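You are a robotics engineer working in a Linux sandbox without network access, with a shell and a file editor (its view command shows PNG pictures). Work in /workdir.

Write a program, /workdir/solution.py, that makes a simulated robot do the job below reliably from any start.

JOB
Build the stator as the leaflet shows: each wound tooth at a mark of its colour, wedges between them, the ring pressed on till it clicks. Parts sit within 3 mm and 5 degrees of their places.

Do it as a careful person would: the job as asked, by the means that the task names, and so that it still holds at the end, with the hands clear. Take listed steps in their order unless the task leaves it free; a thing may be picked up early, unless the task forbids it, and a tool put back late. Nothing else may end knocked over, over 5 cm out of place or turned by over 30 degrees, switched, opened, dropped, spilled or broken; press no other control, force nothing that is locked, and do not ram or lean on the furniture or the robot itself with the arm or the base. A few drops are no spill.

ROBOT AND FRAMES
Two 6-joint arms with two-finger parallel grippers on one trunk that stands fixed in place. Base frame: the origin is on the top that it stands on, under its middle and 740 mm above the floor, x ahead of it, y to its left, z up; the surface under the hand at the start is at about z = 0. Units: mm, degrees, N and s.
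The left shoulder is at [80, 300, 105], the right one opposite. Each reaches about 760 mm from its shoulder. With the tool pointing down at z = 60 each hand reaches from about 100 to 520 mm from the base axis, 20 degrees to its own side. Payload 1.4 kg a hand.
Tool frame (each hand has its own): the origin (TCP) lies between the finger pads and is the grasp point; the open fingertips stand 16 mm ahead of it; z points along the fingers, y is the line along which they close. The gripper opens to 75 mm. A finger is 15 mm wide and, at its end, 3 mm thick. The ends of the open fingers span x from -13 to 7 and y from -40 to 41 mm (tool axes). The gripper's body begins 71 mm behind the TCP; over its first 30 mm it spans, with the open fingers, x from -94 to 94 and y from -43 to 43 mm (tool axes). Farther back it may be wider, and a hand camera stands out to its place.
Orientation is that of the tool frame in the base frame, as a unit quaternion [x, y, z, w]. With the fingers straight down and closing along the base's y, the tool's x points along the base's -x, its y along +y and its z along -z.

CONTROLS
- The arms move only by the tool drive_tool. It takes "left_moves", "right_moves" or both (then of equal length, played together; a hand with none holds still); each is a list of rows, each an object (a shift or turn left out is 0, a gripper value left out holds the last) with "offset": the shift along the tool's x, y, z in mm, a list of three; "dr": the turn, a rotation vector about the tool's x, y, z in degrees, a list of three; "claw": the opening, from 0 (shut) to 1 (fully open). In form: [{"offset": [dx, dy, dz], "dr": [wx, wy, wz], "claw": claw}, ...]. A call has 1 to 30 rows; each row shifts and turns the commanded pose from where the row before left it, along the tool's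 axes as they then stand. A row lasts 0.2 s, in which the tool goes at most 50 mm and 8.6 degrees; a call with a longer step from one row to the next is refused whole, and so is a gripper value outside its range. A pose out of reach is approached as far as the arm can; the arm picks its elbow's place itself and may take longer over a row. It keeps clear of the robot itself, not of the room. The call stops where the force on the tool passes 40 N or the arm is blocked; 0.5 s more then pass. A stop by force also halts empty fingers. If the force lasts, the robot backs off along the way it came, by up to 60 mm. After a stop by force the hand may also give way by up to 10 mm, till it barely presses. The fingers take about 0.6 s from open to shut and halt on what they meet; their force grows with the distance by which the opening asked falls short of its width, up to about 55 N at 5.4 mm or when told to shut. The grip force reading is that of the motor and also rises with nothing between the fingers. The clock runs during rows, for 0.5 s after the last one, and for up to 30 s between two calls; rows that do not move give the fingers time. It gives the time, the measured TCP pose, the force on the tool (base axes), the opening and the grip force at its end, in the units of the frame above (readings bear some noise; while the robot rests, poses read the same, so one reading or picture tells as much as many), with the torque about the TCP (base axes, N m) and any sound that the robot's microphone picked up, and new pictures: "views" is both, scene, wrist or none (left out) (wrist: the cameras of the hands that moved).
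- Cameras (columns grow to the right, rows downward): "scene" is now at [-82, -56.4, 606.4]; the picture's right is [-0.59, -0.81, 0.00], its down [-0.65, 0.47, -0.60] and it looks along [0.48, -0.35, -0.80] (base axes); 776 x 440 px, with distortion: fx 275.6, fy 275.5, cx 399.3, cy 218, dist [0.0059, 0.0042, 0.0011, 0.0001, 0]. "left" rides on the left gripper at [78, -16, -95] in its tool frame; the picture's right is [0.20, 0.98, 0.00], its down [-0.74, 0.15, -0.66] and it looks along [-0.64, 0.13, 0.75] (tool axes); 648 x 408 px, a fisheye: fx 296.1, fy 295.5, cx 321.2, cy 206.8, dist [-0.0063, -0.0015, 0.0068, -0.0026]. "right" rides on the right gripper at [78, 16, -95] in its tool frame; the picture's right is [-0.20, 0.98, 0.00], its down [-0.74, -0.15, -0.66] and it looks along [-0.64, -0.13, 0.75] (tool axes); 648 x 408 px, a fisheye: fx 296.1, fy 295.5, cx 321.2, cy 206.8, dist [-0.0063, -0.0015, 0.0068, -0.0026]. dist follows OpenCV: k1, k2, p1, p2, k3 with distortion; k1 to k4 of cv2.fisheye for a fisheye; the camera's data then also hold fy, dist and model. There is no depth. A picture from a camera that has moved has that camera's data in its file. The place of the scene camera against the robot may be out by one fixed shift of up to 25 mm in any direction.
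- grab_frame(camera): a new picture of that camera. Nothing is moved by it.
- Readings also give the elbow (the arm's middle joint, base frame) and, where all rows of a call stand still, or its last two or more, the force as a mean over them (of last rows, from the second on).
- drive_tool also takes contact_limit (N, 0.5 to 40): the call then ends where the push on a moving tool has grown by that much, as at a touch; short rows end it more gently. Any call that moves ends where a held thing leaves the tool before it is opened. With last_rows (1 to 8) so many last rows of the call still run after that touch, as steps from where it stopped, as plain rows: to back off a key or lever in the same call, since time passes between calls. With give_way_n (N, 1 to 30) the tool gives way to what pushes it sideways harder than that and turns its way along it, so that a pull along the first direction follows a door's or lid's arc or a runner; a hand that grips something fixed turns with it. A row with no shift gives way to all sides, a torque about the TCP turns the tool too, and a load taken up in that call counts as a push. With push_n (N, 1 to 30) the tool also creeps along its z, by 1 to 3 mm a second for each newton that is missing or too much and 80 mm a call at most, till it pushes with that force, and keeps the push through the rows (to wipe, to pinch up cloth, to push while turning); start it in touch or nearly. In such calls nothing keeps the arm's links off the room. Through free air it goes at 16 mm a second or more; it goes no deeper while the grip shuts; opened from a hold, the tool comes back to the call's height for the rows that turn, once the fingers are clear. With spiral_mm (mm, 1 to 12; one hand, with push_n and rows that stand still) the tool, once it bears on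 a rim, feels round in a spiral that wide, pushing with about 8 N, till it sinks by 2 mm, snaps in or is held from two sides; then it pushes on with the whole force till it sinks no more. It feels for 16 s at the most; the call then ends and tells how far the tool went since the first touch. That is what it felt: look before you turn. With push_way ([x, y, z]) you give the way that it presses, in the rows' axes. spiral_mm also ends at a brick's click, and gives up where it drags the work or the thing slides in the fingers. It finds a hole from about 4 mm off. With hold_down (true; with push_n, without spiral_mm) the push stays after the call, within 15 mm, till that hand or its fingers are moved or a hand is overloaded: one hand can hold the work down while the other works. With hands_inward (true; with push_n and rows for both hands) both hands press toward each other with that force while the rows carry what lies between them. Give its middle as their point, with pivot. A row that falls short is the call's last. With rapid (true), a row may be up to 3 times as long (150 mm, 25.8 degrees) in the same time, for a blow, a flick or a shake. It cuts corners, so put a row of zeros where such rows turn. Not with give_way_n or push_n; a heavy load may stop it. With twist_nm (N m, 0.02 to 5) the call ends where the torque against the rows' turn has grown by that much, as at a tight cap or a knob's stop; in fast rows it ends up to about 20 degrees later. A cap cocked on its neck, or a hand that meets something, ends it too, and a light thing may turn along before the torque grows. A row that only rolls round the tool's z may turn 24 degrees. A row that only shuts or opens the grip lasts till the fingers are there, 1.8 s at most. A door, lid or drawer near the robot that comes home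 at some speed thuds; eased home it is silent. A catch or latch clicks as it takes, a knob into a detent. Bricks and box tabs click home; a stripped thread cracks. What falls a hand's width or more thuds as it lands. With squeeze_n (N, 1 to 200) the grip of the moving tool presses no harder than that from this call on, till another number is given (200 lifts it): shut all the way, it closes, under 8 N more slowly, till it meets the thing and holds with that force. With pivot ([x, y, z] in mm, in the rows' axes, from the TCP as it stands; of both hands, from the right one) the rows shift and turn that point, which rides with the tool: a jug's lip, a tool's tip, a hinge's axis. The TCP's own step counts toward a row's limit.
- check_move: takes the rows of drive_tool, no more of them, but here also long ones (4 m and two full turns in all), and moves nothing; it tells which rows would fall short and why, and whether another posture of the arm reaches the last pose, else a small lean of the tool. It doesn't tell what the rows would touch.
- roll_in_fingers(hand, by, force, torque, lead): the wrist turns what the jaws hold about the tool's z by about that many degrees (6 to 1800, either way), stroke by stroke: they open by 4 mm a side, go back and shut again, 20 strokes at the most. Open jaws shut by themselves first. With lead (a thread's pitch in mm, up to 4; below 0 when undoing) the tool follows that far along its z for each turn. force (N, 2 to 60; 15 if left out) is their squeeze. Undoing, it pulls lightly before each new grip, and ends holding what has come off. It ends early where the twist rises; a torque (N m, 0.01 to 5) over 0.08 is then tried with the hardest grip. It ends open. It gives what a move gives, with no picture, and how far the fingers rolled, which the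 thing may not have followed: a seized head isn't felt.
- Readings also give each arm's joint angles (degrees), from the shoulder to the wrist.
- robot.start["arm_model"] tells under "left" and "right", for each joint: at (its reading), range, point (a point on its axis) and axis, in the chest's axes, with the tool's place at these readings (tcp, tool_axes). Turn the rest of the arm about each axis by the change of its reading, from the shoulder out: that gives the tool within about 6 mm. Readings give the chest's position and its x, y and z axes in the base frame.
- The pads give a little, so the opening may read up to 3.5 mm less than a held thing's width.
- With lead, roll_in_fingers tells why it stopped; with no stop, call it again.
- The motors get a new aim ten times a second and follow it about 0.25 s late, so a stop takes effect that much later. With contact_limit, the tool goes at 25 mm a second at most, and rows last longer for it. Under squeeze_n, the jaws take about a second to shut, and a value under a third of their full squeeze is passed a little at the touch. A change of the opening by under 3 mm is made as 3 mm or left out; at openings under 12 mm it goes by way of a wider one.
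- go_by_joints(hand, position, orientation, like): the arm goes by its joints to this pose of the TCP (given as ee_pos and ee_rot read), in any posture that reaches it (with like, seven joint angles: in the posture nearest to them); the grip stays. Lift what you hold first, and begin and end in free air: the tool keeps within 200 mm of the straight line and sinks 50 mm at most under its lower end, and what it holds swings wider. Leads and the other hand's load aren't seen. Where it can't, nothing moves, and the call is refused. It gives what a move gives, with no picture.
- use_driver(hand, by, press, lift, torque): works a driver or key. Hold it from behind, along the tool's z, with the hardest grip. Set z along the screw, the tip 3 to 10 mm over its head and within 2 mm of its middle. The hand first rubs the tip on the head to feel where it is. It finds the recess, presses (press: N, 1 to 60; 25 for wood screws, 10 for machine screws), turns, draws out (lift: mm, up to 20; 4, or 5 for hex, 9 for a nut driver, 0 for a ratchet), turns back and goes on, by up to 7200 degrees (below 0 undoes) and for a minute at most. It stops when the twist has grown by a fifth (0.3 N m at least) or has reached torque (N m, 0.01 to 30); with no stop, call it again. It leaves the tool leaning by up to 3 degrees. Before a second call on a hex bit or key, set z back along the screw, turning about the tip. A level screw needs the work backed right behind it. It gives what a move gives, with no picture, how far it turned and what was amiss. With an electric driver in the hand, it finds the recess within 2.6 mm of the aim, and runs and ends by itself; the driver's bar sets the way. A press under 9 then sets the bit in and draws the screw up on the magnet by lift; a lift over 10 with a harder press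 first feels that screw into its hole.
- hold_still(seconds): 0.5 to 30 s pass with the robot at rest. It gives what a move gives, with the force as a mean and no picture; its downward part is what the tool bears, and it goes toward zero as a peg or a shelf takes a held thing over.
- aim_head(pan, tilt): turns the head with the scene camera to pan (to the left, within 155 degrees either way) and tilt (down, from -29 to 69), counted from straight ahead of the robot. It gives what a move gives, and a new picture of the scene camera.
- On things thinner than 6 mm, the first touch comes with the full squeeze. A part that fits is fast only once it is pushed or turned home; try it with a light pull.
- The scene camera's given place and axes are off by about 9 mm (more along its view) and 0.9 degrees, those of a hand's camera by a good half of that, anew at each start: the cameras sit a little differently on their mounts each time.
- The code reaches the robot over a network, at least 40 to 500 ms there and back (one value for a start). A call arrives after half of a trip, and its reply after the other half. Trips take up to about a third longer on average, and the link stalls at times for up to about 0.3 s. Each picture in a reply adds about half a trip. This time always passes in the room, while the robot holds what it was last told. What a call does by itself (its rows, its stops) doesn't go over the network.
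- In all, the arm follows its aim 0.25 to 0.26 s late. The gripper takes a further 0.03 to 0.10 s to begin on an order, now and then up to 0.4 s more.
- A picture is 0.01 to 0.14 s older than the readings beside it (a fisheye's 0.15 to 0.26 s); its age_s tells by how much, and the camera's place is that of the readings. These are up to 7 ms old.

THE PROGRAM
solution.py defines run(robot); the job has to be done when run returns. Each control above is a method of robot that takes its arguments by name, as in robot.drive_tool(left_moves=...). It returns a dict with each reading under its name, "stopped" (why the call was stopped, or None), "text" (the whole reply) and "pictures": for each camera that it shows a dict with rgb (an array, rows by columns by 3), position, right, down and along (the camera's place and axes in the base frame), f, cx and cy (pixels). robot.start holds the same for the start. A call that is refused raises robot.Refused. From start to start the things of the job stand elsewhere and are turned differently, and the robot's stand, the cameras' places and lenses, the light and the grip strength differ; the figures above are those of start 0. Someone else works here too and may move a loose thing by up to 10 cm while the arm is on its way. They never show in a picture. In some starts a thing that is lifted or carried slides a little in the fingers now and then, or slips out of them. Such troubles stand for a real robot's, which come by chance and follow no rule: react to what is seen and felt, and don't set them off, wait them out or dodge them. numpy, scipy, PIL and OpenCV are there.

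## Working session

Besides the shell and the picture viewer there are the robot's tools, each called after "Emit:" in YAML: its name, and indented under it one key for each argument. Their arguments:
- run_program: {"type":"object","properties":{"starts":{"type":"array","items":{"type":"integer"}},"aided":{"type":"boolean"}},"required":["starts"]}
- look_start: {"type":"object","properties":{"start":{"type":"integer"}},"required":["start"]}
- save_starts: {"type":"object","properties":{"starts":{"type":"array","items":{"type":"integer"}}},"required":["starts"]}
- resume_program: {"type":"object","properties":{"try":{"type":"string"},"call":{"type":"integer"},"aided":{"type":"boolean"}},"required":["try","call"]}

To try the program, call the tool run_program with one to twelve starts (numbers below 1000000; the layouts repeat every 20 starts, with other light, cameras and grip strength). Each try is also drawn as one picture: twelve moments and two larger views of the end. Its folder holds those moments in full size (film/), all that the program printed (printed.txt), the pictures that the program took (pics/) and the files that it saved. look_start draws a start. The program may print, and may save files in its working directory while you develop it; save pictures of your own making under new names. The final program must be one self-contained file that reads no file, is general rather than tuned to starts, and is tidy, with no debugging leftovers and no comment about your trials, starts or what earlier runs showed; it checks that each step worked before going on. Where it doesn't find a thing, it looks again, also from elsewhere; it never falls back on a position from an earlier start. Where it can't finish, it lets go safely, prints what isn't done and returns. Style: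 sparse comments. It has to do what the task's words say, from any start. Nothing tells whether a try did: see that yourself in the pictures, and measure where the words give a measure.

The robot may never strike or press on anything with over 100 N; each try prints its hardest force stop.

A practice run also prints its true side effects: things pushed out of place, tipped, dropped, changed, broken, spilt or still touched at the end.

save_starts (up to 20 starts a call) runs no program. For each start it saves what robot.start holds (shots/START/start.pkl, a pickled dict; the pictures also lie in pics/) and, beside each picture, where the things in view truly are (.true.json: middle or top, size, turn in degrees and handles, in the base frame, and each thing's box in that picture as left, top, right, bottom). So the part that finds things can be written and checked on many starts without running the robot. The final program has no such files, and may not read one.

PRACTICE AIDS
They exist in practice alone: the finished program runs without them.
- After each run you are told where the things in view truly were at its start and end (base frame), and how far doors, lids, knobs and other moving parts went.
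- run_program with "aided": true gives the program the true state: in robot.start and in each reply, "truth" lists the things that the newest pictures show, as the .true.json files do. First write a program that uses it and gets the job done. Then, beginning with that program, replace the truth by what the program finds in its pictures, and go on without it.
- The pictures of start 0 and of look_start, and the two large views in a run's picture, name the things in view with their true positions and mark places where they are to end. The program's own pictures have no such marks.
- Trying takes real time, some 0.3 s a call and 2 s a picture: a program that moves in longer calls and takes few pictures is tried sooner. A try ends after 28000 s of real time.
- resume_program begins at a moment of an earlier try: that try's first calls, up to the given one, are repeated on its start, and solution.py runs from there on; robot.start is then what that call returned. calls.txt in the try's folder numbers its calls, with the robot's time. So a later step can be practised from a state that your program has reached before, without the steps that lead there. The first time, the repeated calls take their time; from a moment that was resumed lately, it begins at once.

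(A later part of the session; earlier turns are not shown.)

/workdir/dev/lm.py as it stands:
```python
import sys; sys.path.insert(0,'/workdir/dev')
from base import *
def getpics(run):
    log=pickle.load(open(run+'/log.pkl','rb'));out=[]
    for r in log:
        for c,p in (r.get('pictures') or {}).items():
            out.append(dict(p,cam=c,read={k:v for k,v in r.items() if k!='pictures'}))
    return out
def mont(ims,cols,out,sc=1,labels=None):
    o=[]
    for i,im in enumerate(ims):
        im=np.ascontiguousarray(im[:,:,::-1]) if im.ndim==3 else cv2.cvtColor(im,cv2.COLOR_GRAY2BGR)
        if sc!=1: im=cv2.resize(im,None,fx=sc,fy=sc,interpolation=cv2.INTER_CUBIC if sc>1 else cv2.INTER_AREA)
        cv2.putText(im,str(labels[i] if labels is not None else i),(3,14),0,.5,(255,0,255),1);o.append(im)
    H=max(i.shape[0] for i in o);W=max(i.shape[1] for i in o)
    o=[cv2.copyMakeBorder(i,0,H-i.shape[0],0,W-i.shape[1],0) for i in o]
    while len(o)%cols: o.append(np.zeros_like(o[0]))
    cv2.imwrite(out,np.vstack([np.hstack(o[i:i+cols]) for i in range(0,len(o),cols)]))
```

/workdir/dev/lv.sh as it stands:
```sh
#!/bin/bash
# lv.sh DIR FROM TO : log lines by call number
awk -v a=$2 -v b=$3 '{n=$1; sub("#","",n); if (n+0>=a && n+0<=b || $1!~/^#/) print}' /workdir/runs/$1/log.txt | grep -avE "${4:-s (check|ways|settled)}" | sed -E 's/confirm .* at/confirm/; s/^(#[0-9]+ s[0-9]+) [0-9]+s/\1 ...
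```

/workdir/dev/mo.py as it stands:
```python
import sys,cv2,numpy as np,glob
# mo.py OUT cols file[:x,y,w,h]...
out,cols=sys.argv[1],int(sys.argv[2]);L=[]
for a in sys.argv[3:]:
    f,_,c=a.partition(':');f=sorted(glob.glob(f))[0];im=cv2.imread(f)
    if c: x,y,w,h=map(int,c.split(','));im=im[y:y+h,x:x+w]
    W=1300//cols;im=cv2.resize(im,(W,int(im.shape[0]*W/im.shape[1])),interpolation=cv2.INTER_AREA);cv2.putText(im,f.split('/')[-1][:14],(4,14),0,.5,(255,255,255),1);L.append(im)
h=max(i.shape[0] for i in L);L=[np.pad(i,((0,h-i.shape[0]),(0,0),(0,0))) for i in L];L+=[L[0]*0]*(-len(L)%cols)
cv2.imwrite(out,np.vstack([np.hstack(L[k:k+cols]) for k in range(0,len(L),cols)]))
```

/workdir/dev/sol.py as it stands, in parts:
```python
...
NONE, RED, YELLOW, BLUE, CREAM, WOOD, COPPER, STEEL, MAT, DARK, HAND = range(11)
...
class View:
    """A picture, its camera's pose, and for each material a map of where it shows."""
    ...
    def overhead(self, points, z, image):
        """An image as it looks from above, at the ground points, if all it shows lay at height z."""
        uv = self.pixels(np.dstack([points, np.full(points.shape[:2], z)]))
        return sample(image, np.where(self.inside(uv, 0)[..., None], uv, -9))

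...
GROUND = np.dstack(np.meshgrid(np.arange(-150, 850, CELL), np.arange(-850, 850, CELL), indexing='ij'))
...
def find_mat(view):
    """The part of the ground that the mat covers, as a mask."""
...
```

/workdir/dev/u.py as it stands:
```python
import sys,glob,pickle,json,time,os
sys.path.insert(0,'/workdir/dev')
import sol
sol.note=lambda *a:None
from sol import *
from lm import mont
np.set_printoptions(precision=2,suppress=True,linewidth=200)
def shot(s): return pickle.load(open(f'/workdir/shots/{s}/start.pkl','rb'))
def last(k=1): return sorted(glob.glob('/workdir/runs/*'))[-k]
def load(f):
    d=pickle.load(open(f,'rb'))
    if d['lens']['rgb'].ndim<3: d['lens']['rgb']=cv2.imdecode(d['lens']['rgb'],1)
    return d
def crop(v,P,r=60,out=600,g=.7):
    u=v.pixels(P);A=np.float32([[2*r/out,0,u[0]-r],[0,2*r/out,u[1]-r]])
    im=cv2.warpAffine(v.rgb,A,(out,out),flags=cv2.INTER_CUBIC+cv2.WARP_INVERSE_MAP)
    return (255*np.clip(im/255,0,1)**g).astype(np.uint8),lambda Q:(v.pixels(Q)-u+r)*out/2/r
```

```bash
cd /workdir && grep -an "trouble" runs/042_start97/log.txt | cut -c1-120; n=$(grep -a "trouble" runs/042_start97/log.txt | head -1 | cut -d' ' -f1 | tr -d '#'); dev/lv.sh 042_start97 $((n-70)) $((n+5)) "s (check|ways)" 140 | tail -70
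```

```text
420:#593 s89 749s trouble the wedge does not go in @[359.4 -18.5 141.1]
437:#615 s94 779s trouble the way is blocked @[125.5 53.4 112.8]
489:#683 s107 855s trouble the wedge cannot be made out @[137.3 63.2 101.8]
531:#751 s131 951s trouble the wedge cannot be made out @[138.1 62.5 102.0]
572:#818 s155 1044s trouble the wedge cannot be made out @[135.1 58.8 102.7]
609:#882 s176 1132s trouble the way is blocked @[173.4 152.0 109.9]
612:#885 s177 1136s trouble the way is blocked @[171.8 151.2 112.6]
623:#901 s180 1153s trouble the wedge was not gripped @[187.9 103.2 26.2]
633:#915 s183 1168s trouble the wedge was not gripped @[173.3 101.4 30.1]
671:#981 s204 1250s trouble the wedge was not gripped @[171.2 114.3 26.9]
#527 s73 settled 5 [0.1 0.9 1.3] [-5.0 3.3 -1.3]
#527 s73 down depth 49.5 of 51.4 nose [0.8 0.6] rot [-0.1 -0.1 0.1] F [-5.0 3.3 -1.3]
#527 s73 regrip 23.30 49.47
#530 s74 confirm [0.7 0.5 1.1 -0.3 0.7 0.0] TRUE r 2.2 z 47.0 dyaw 1 tilt 0
#532 s75 confirm [0.5 0.8 2.5 -0.9 0.6 -0.6] TRUE r 2.2 z 47.0 dyaw 1 tilt 0
#533 s75 plan wedge [199.1 -126.8] left w25 cost 0.0 roll 97 tilt 1 -> seat -100
#535 s76 rack 0.95 [145.5 -97.3 -63.2] both 0.96/316 0.68/227 votes 1.82
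#536 s76 plan wedge [204.9 -125.3] left w25 cost 0.0 roll 96 tilt 1 -> seat -100
#537 s76 settled 0 [0.4 -0.1 -2.8] [3.6 -6.7 1.0]
#538 s76 settled 0 [0.9 -1.1 0.2] [1.1 -2.4 1.3]
#539 s76 grip w 23.6 off [-0.4 -1.2 0.0]
#542 s77 sight 0.97 dhold [-0.6 0.2 1.2 0.4 0.9 0.2] H 0.84 dH [-0.7 -0.4 1.0]
#544 s77 settled 1 [-0.8 0.5 -1.9] [3.1 -1.5 2.5]
#545 s78 sight 0.96 dhold [0.2 0.5 -0.8 -0.1 -0.5 0.1] H 0.86 dH [-0.6 -1.3 2.0]
#546 s78 settled 1 [-0.5 -1.0 -2.6] [-2.6 2.2 -2.7]
#548 s78 settled 1 [-0.2 -0.1 -0.2] [0.0 0.3 0.1]
#549 s78 down depth 12.6 of 51.5 nose [-2.6 2.0] rot [0.3 -2.9 0.0] F [6.1 -3.1 2.1]
#550 s78 down depth 19.2 of 51.5 nose [0.6 -1.5] rot [-0.1 -2.0 0.1] F [-1.1 1.9 -1.6]
#551 s78 down depth 51.4 of 51.5 nose [0.5 -0.2] rot [0.4 -0.1 -0.4] F [1.3 -0.1 1.3]
#554 s79 confirm [1.3 -0.0 -0.0 0.0 -0.0 0.5]
#556 s79 plan wedge [133.3 -161.4] right w8 cost 5.0 roll 52 tilt 10 -> seat -140
#558 s80 rack 0.95 [143.8 -98.3 -63.1] both 0.91/336 0.66/202 votes 2.07
#559 s80 plan wedge [132.1 -163.4] right w8 cost 5.0 roll 52 tilt 10 -> seat -140
#560 s80 settled 0 [-1.0 1.3 -0.8] [0.8 2.4 1.9]
#562 s80 settled 1 [-0.2 -0.5 1.6] [-0.8 0.6 -0.8]
#563 s80 grip w 8.2 off [0.3 0.2 -1.7]
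#566 s81 sight 0.92 dhold [2.6 -0.2 -0.0 0.2 0.3 -0.7] H 0.95 dH [-1.3 -1.4 -0.4]
#568 s81 settled 1 [0.6 0.8 1.1] [-2.4 -1.5 -1.0]
#569 s82 sight 0.78 dhold [1.1 -0.2 1.6 -0.3 -1.1 -0.5] H 0.94 dH [-1.2 -1.3 -0.6]
#569 s82 settled 0 [0.5 -0.4 3.2] [-2.4 -1.5 -1.0]
#571 s82 settled 1 [3.6 2.8 10.1] [0.3 1.1 9.5]
#572 s82 down depth 0.1 of 49.3 nose [10.9 2.2] rot [1.3 -1.4 -0.4] F [-2.9 -5.1 7.8]
#573 s82 down depth 1.6 of 49.3 nose [9.2 2.4] rot [2.0 -0.8 -0.8] F [0.0 -3.5 21.2]
#575 s83 sight 0.97 dhold [-0.9 -0.8 2.5 -0.5 -0.1 1.7] H 0.93 dH [0.4 4.3 -2.3]
#576 s83 settled 0 [3.3 3.9 -2.5] [2.8 -0.5 11.6]
#577 s84 sight 1.00 dhold [-0.2 -0.1 -0.4 -0.1 0.2 0.4] H 0.92 dH [0.4 3.4 -2.0]
#577 s84 settled 0 [2.9 4.6 -3.3] [2.8 -0.5 11.6]
#578 s84 settled 0 [2.3 5.0 12.9] [2.8 -2.0 15.5]
#579 s84 down depth -2.4 of 47.1 nose [9.4 2.6] rot [1.5 -1.3 -0.5] F [-0.3 -7.5 18.6]
#581 s85 sight 1.00 dhold [2.1 -0.4 2.8 -0.4 -2.0 0.2] H 0.95 dH [0.2 5.2 -2.9]
#582 s85 settled 0 [0.1 8.8 0.4] [3.4 -1.4 15.6]
#583 s86 sight 0.74 dhold [1.0 0.1 -3.1 0.5 1.1 -0.0] H 0.93 dH [0.2 4.3 -2.3]
#583 s86 settled 0 [-0.3 8.6 -3.2] [3.4 -1.4 15.6]
#584 s86 settled 0 [-0.9 9.5 11.6] [1.2 -3.2 21.3]
#585 s86 down depth -1.7 of 47.4 nose [5.2 0.3] rot [1.2 -0.3 -0.4] F [-1.0 -5.3 21.0]
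#587 s87 sight 1.00 dhold [-0.9 0.9 1.3 -0.1 -1.9 -1.3] H 0.94 dH [0.3 5.0 -3.3]
#588 s87 settled 0 [-0.7 10.4 -1.0] [0.8 -1.6 17.6]
#589 s88 sight 0.78 dhold [0.8 -0.1 1.3 0.2 0.6 -0.6] H 0.97 dH [-0.5 4.3 -2.9]
#589 s88 settled 0 [-0.7 10.5 -0.4] [0.8 -1.6 17.6]
#590 s88 settled 0 [-0.8 10.7 14.9] [0.9 -2.1 21.8]
#591 s88 down depth 1.3 of 44.8 nose [4.8 -0.5] rot [1.1 -1.2 0.1] F [-1.7 -4.0 25.2]
#593 s89 trouble the wedge does not go in @[359.4 -18.5 141.1]
#595 s90 held 0.11 dhold [-5.3 0.2 -0.2 -1.1 14.1 -1.4]
```

```bash
cd /workdir && dev/lv.sh 042_start97 595 700 "s (check|ways|settled)" 150 | cut -c1-150 | head -75
```

```text
#595 s90 held 0.11 dhold [-5.3 0.2 -0.2 -1.1 14.1 -1.4]
#602 s91 survey wed[202.1 69.8] rin[462.3 -231.4] rack [148.3 -97.7]
#603 s91 plan wedge [202.1 69.8] right w25 cost 2.0 roll 6 tilt 11 -> seat -140
#605 s92 inspect 0.54 [166.4 74.3 11.1] yaw 84 tilt 90 moved 36
#609 s92 plan wedge [205.2 77.9] right w8 cost 15.9 roll -70 tilt 28 -> table [180.0 152.0] tilt 0
#611 s93 inspect 0.71 [190.7 66.1 11.4] yaw -63 tilt 90 moved 26
#612 s93 plan wedge [229.5 70.3] right w8 cost 3.0 roll 101 tilt 34 -> seat -60
   #613 right hand out of reach, approached as far as the arm can: row 4 (row 4: the arm would meet the robot's body; short by 3.0 mm and 4.0 degrees)
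   #614 right hand out of reach, approached as far as the arm can: row 1 (row 1: the arm would meet the robot's body; short by 6.0 mm and 8.0 degrees)
#615 s94 trouble the way is blocked @[125.5 53.4 112.8]
#617 s95 survey wed[200.8 69.7] rin[462.7 -231.3] rack [148.4 -97.5]
#618 s95 plan wedge [184.4 -79.6] left w25 cost 2.0 roll -76 tilt 10 -> seat -60
#620 s96 rack 0.77 [141.7 -98.8 -62.7] both 0.81/280 0.78/269 votes 2.10
#621 s96 plan wedge [177.9 -79.9] left w25 cost 2.0 roll -75 tilt 10 -> seat -60
#625 s96 grip w 23.8 off [-0.9 0.7 -1.2]
#628 s97 sight 0.82 dhold [-0.7 -2.5 -2.5 -3.1 -0.1 -0.6] H 0.87 dH [-2.8 -0.9 0.6]
#632 s98 sight 0.79 dhold [0.0 0.1 0.1 -0.2 -0.3 0.7] H 0.75 dH [-2.9 -1.4 0.7]
#637 s98 down depth 11.3 of 53.6 nose [0.2 -0.8] rot [-1.9 -2.6 0.1] F [2.7 -1.9 2.2]
#638 s98 down depth 18.8 of 53.6 nose [-0.6 1.3] rot [-0.5 -0.7 -0.5] F [-4.6 4.4 -3.6]
#639 s98 down depth 48.0 of 53.6 nose [1.5 0.8] rot [-0.2 -0.6 0.6] F [3.9 -2.4 4.8]
#642 s99 confirm [-3.1 0.3 0.0 -0.0 -0.0 0.2]
#648 s99 down depth 54.0 of 53.6 nose [-3.1 0.3] rot [0.6 0.1 -0.4] F [-1.9 3.1 -0.3]
#648 s99 regrip 23.20 53.96
#655 s99 down depth 50.2 of 53.6 nose [-0.6 1.3] rot [-0.2 0.2 -0.1] F [-3.5 2.8 -1.7]
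#655 s99 regrip 23.30 50.20
#658 s100 confirm [-1.4 -0.2 0.0 0.0 -0.0 -0.5]
#660 s100 plan wedge [200.8 69.7] right w25 cost 2.0 roll 6 tilt 11 -> seat -140
#662 s101 inspect 0.48 [165.4 74.0 11.9] yaw 75 tilt 90 moved 35
#666 s101 plan wedge [204.2 77.8] right w8 cost 15.9 roll -70 tilt 28 -> table [180.0 152.0] tilt 0
#668 s102 inspect 0.68 [192.9 67.1 13.0] yaw 80 tilt 90 moved 28
#669 s102 plan wedge [231.6 71.4] right w8 cost 15.9 roll -64 tilt 28 -> table [180.0 152.0] tilt 0
#671 s103 inspect 0.35 [184.7 68.9 1.3] yaw 7 tilt 1 moved 8
#672 s103 plan wedge [184.5 69.6] right w25 cost 2.0 roll 25 tilt 9 -> seat -140
#674 s104 inspect 0.50 [163.8 85.5 -9.9] yaw -83 tilt 92 moved 27
#676 s104 plan wedge [202.4 90.1] right w25 cost 0.0 roll 98 tilt 34 -> table [180.0 152.0] tilt 0
#678 s105 inspect 0.82 [165.1 60.9 10.9] yaw -79 tilt 90 moved 25
#680 s105 plan wedge [203.9 65.4] right w8 cost 3.0 roll 98 tilt 28 -> table [180.0 152.0] tilt 0
#682 s106 inspect 0.63 [183.9 67.0 -0.0] yaw -1 tilt 0 moved 20
#683 s107 trouble the wedge cannot be made out @[137.3 63.2 101.8]
#686 s108 survey wed[200.7 69.8] rin[462.8 -231.3] rack [141.7 -98.8]
#688 s109 search wed[200.7 69.8] rin[462.8 -231.3] rack [141.7 -98.8]
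#691 s110 search wed[200.7 69.8] rin[462.8 -231.3] rack [141.7 -98.8]
#694 s111 search wed[200.7 69.8] rin[462.8 -231.3] rack [141.7 -98.8]
#696 s112 search wed[200.7 69.8] rin[462.8 -231.3] rack [141.7 -98.8]
#699 s113 search wed[200.7 69.8] rin[462.8 -231.3] rack [141.7 -98.8]
```

```bash
cd /workdir && dev/lv.sh 042_start97 875 1060 "s (check|ways|search)" 150 | cut -c1-130 | head -70
```

```text
#876 s175 settled 1 [-0.4 -0.6 0.2] [-0.7 -4.1 -0.5]
#877 s175 settled 0 [-0.5 0.1 -0.3] [-0.7 0.4 1.2]
#878 s175 grip w 8.7 off [1.2 -0.4 1.0]
   #880 right hand out of reach, approached as far as the arm can: row 25 (row 25: the arm would meet the robot's body; short by 7
   #881 right hand out of reach, approached as far as the arm can: row 7 (row 7: the arm would meet the robot's body; short by 7.0
#882 s176 trouble the way is blocked @[173.4 152.0 109.9]
   #883 right hand out of reach, approached as far as the arm can: row 7 (row 7: the arm would meet the robot's body; short by 10.
   #884 right hand out of reach, approached as far as the arm can: row 7 (row 7: the arm would meet the robot's body; short by 14.
#885 s177 trouble the way is blocked @[171.8 151.2 112.6]
   #887 right hand out of reach, approached as far as the arm can: row 1 (row 1: the arm would meet the robot's body; short by 13.
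#891 s178 survey wed[189.6 113.5]L rin[462.7 -231.5] rack [141.7 -98.8]
#892 s178 plan wedge [189.6 113.5] left w25 cost 0.0 roll -15 tilt 34 -> seat -140
#894 s179 inspect 0.78 [180.7 153.7 3.2] yaw -172 tilt 89 moved 3
#895 s179 plan wedge [186.5 115.1] left w25 cost 0.0 roll -15 tilt 34 -> seat -140
#896 s179 settled 0 [0.4 0.7 0.2] [-0.3 2.5 2.7]
#898 s179 settled 1 [0.8 -5.8 6.6] [3.1 -2.4 13.3]
#899 s179 grip w 0.0 off [8.1 -6.9 -0.8]
#901 s180 trouble the wedge was not gripped @[187.9 103.2 26.2]
#905 s181 survey wed[176.6 124.1]L rin[462.7 -231.3] rack [141.7 -98.8]
#906 s181 plan wedge [176.6 124.1] left w25 cost 0.0 roll -15 tilt 34 -> seat -140
#908 s182 inspect 0.80 [167.0 164.0 3.2] yaw -172 tilt 89 moved 5
#909 s182 plan wedge [172.2 125.3] left w25 cost 0.0 roll -14 tilt 34 -> seat -140
#910 s182 settled 0 [-1.0 -0.2 1.0] [0.8 -2.3 2.3]
#912 s182 settled 1 [-0.9 -5.4 6.3] [2.8 -6.0 14.1]
#913 s182 grip w 0.0 off [0.9 -14.5 -7.6]
#915 s183 trouble the wedge was not gripped @[173.3 101.4 30.1]
#919 s184 survey wed[176.4 123.8]L rin[462.5 -231.5] rack [141.7 -98.8]
#960 s200 plan wedge [176.4 123.8] left w25 cost 0.0 roll -15 tilt 34 -> seat -140
#962 s201 inspect 0.82 [177.1 87.0 4.1] yaw 8 tilt 91 moved 76
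#969 s201 plan wedge [171.9 125.6] left w25 cost 21.0 roll -46 tilt 36 -> seat -140
#971 s202 inspect 0.83 [166.6 165.7 5.0] yaw -172 tilt 91 moved 79
#972 s202 plan wedge [171.8 127.1] left w25 cost 2.3 roll -14 tilt 35 -> seat -140
#974 s203 inspect 0.79 [167.2 165.1 3.3] yaw -172 tilt 89 moved 1
#975 s203 plan wedge [172.5 126.4] left w25 cost 0.0 roll -14 tilt 34 -> seat -140
#976 s203 settled 0 [0.0 1.6 1.7] [-0.4 -0.6 0.9]
#978 s203 settled 1 [-0.8 -4.4 5.7] [2.1 -3.8 12.4]
#979 s203 grip w 0.0 off [9.2 -4.8 -1.3]
#981 s204 trouble the wedge was not gripped @[171.2 114.3 26.9]
#985 s205 survey wed[182.7 132.1]L rin[462.6 -231.6] rack [141.7 -98.8]
#1028 s221 plan wedge [182.7 132.1] left w25 cost 5.3 roll -13 tilt 34 -> seat -140
#1030 s222 inspect 0.80 [171.2 172.6 3.5] yaw -170 tilt 90 moved 5
#1031 s222 plan wedge [178.2 134.3] left w25 cost 0.4 roll -14 tilt 35 -> seat -140
#1033 s222 settled 1 [1.2 0.4 -0.3] [1.4 -0.9 -1.4]
#1034 s222 settled 0 [-0.5 0.4 1.0] [1.0 -2.5 -0.4]
#1035 s222 grip w 23.4 off [1.4 -0.5 0.2]
#1039 s223 sight 0.90 dhold [0.1 -0.2 -0.7 -1.1 0.8 0.2] H 0.94 dH [-0.8 -1.7 3.1]
#1040 s223 settled 0 [0.5 0.4 -0.0] [-1.0 4.8 -2.1]
#1041 s224 sight 0.80 dhold [0.3 0.0 0.1 -0.4 -0.5 0.6] H 0.91 dH [-0.9 -1.3 3.2]
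#1041 s224 settled 0 [0.8 0.2 0.1] [-1.0 4.8 -2.1]
#1042 s224 settled 0 [0.1 1.0 1.3] [1.2 -4.0 1.1]
#1043 s224 down depth 7.7 of 49.5 nose [1.8 1.9] rot [0.3 -0.7 0.0] F [0.5 -3.3 1.4]
#1044 s224 down depth 19.8 of 49.5 nose [2.3 -0.2] rot [0.3 -0.8 0.2] F [0.8 1.2 0.4]
#1045 s224 down depth 49.9 of 49.5 nose [-3.3 2.1] rot [0.1 0.4 0.4] F [0.4 0.4 1.7]
#1049 s225 confirm [0.4 0.3 0.1 -0.0 -0.0 0.2] TRUE r 1.7 z 47.0 dyaw 1 tilt 0
#1051 s226 confirm [1.0 -0.6 0.0 0.0 0.0 1.1] TRUE r 1.7 z 47.0 dyaw 1 tilt 0
#1051 s226 plan ring [462.6 -231.6] right w16 cost 0.0 roll -26 tilt 1 -> seat 0
#1054 s227 inspect 0.60 [463.9 -233.5 -3.3] yaw -0 tilt 0 moved 2
#1054 s227 plan ring [463.9 -233.5] right w16 cost 0.0 roll -26 tilt 0 -> seat 0
#1055 s227 settled 0 [1.2 -0.2 1.5] [0.7 -0.1 1.2]
#1060 s227 settled 4 [-0.7 -0.5 -1.4] [-1.6 -0.5 -1.2]
```

```bash
cd /workdir && R=runs/042_start97; python dev/mo.py a.png 3 $R/s091_* $R/s092_* $R/s093_* $R/s103_* $R/s105_* $R/s106_* $R/s179_* $R/s180_* $R/s222_*
```

```text
(no output)
```

View /workdir/a.png

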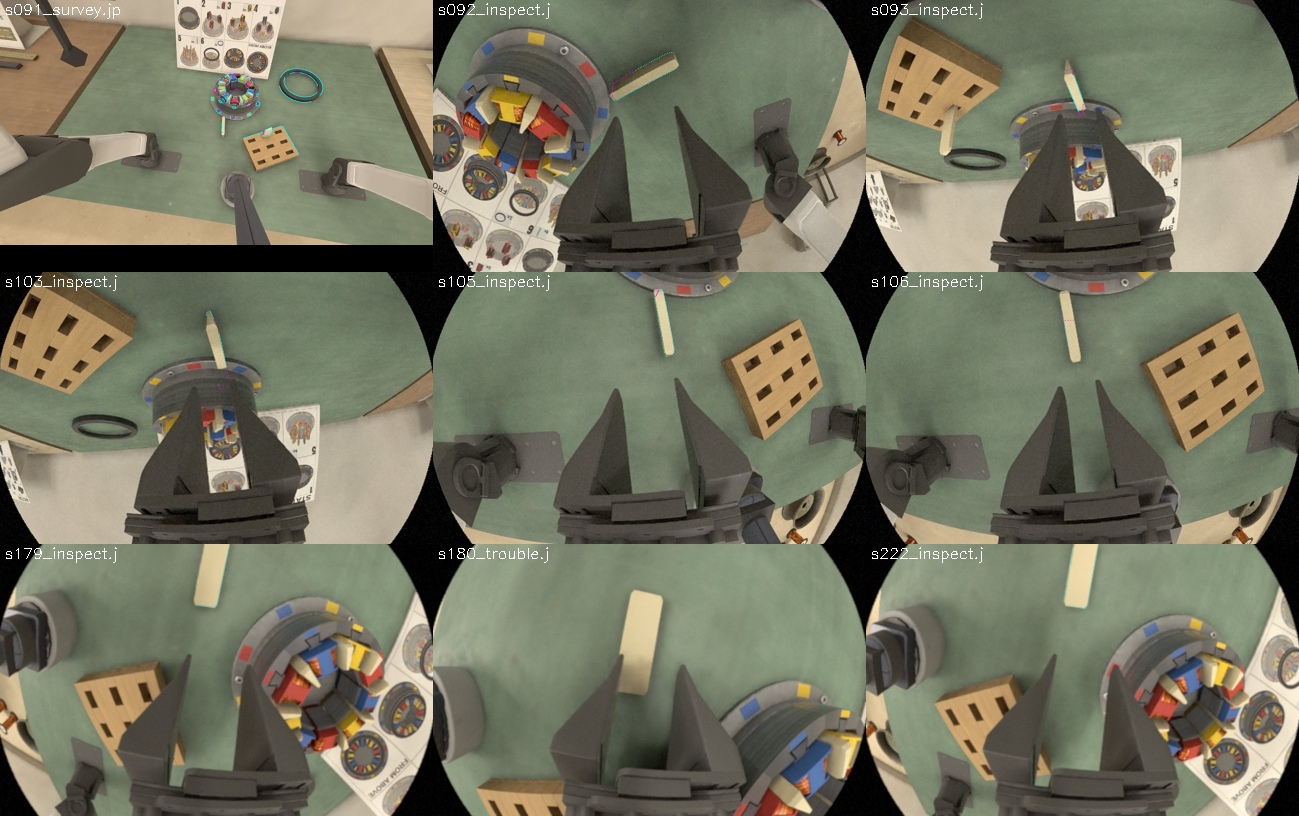

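```bash
cd /workdir/dev && cat > t1.py <<'E'
from u import *
L=[]
for f in sorted(glob.glob('/workdir/runs/04[12]_start*/v*_survey.pkl')):
    if not f.split('/')[-1].startswith('v001'): continue
    d=load(f);v=View(d['lens'],d['camera']);mat=find_mat(v)
    im=np.uint8(np.clip(v.overhead(GROUND,0,v.rgb),0,255));seen=cv2.morphologyEx(np.uint8(v.overhead(GROUND, 0, v.maps[MAT]) > 0.5), cv2.MORPH_OPEN, np.ones((7, 7)))
    im[seen>0]=im[seen>0]*.6+np.array([0,90,0])
    cs,_=cv2.findContours(np.uint8(mat),cv2.RETR_LIST,cv2.CHAIN_APPROX_NONE);cv2.drawContours(im,cs,-1,(255,0,255),1)
    im=np.ascontiguousarray(im[::-1,::-1]);cv2.putText(im,f.split('/')[-2],(4,14),0,.5,(255,255,0),1);L.append(cv2.resize(im,None,fx=.58,fy=.58,interpolation=cv2.INTER_AREA))
L+=[L[0]*0]*(-len(L)%4)
cv2.imwrite('../a.png',np.vstack([np.hstack(L[k:k+4]) for k in range(0,len(L),4)])[:,:,::-1])
E
OMP_NUM_THREADS=1 python t1.py
```

```text
(no output)
```

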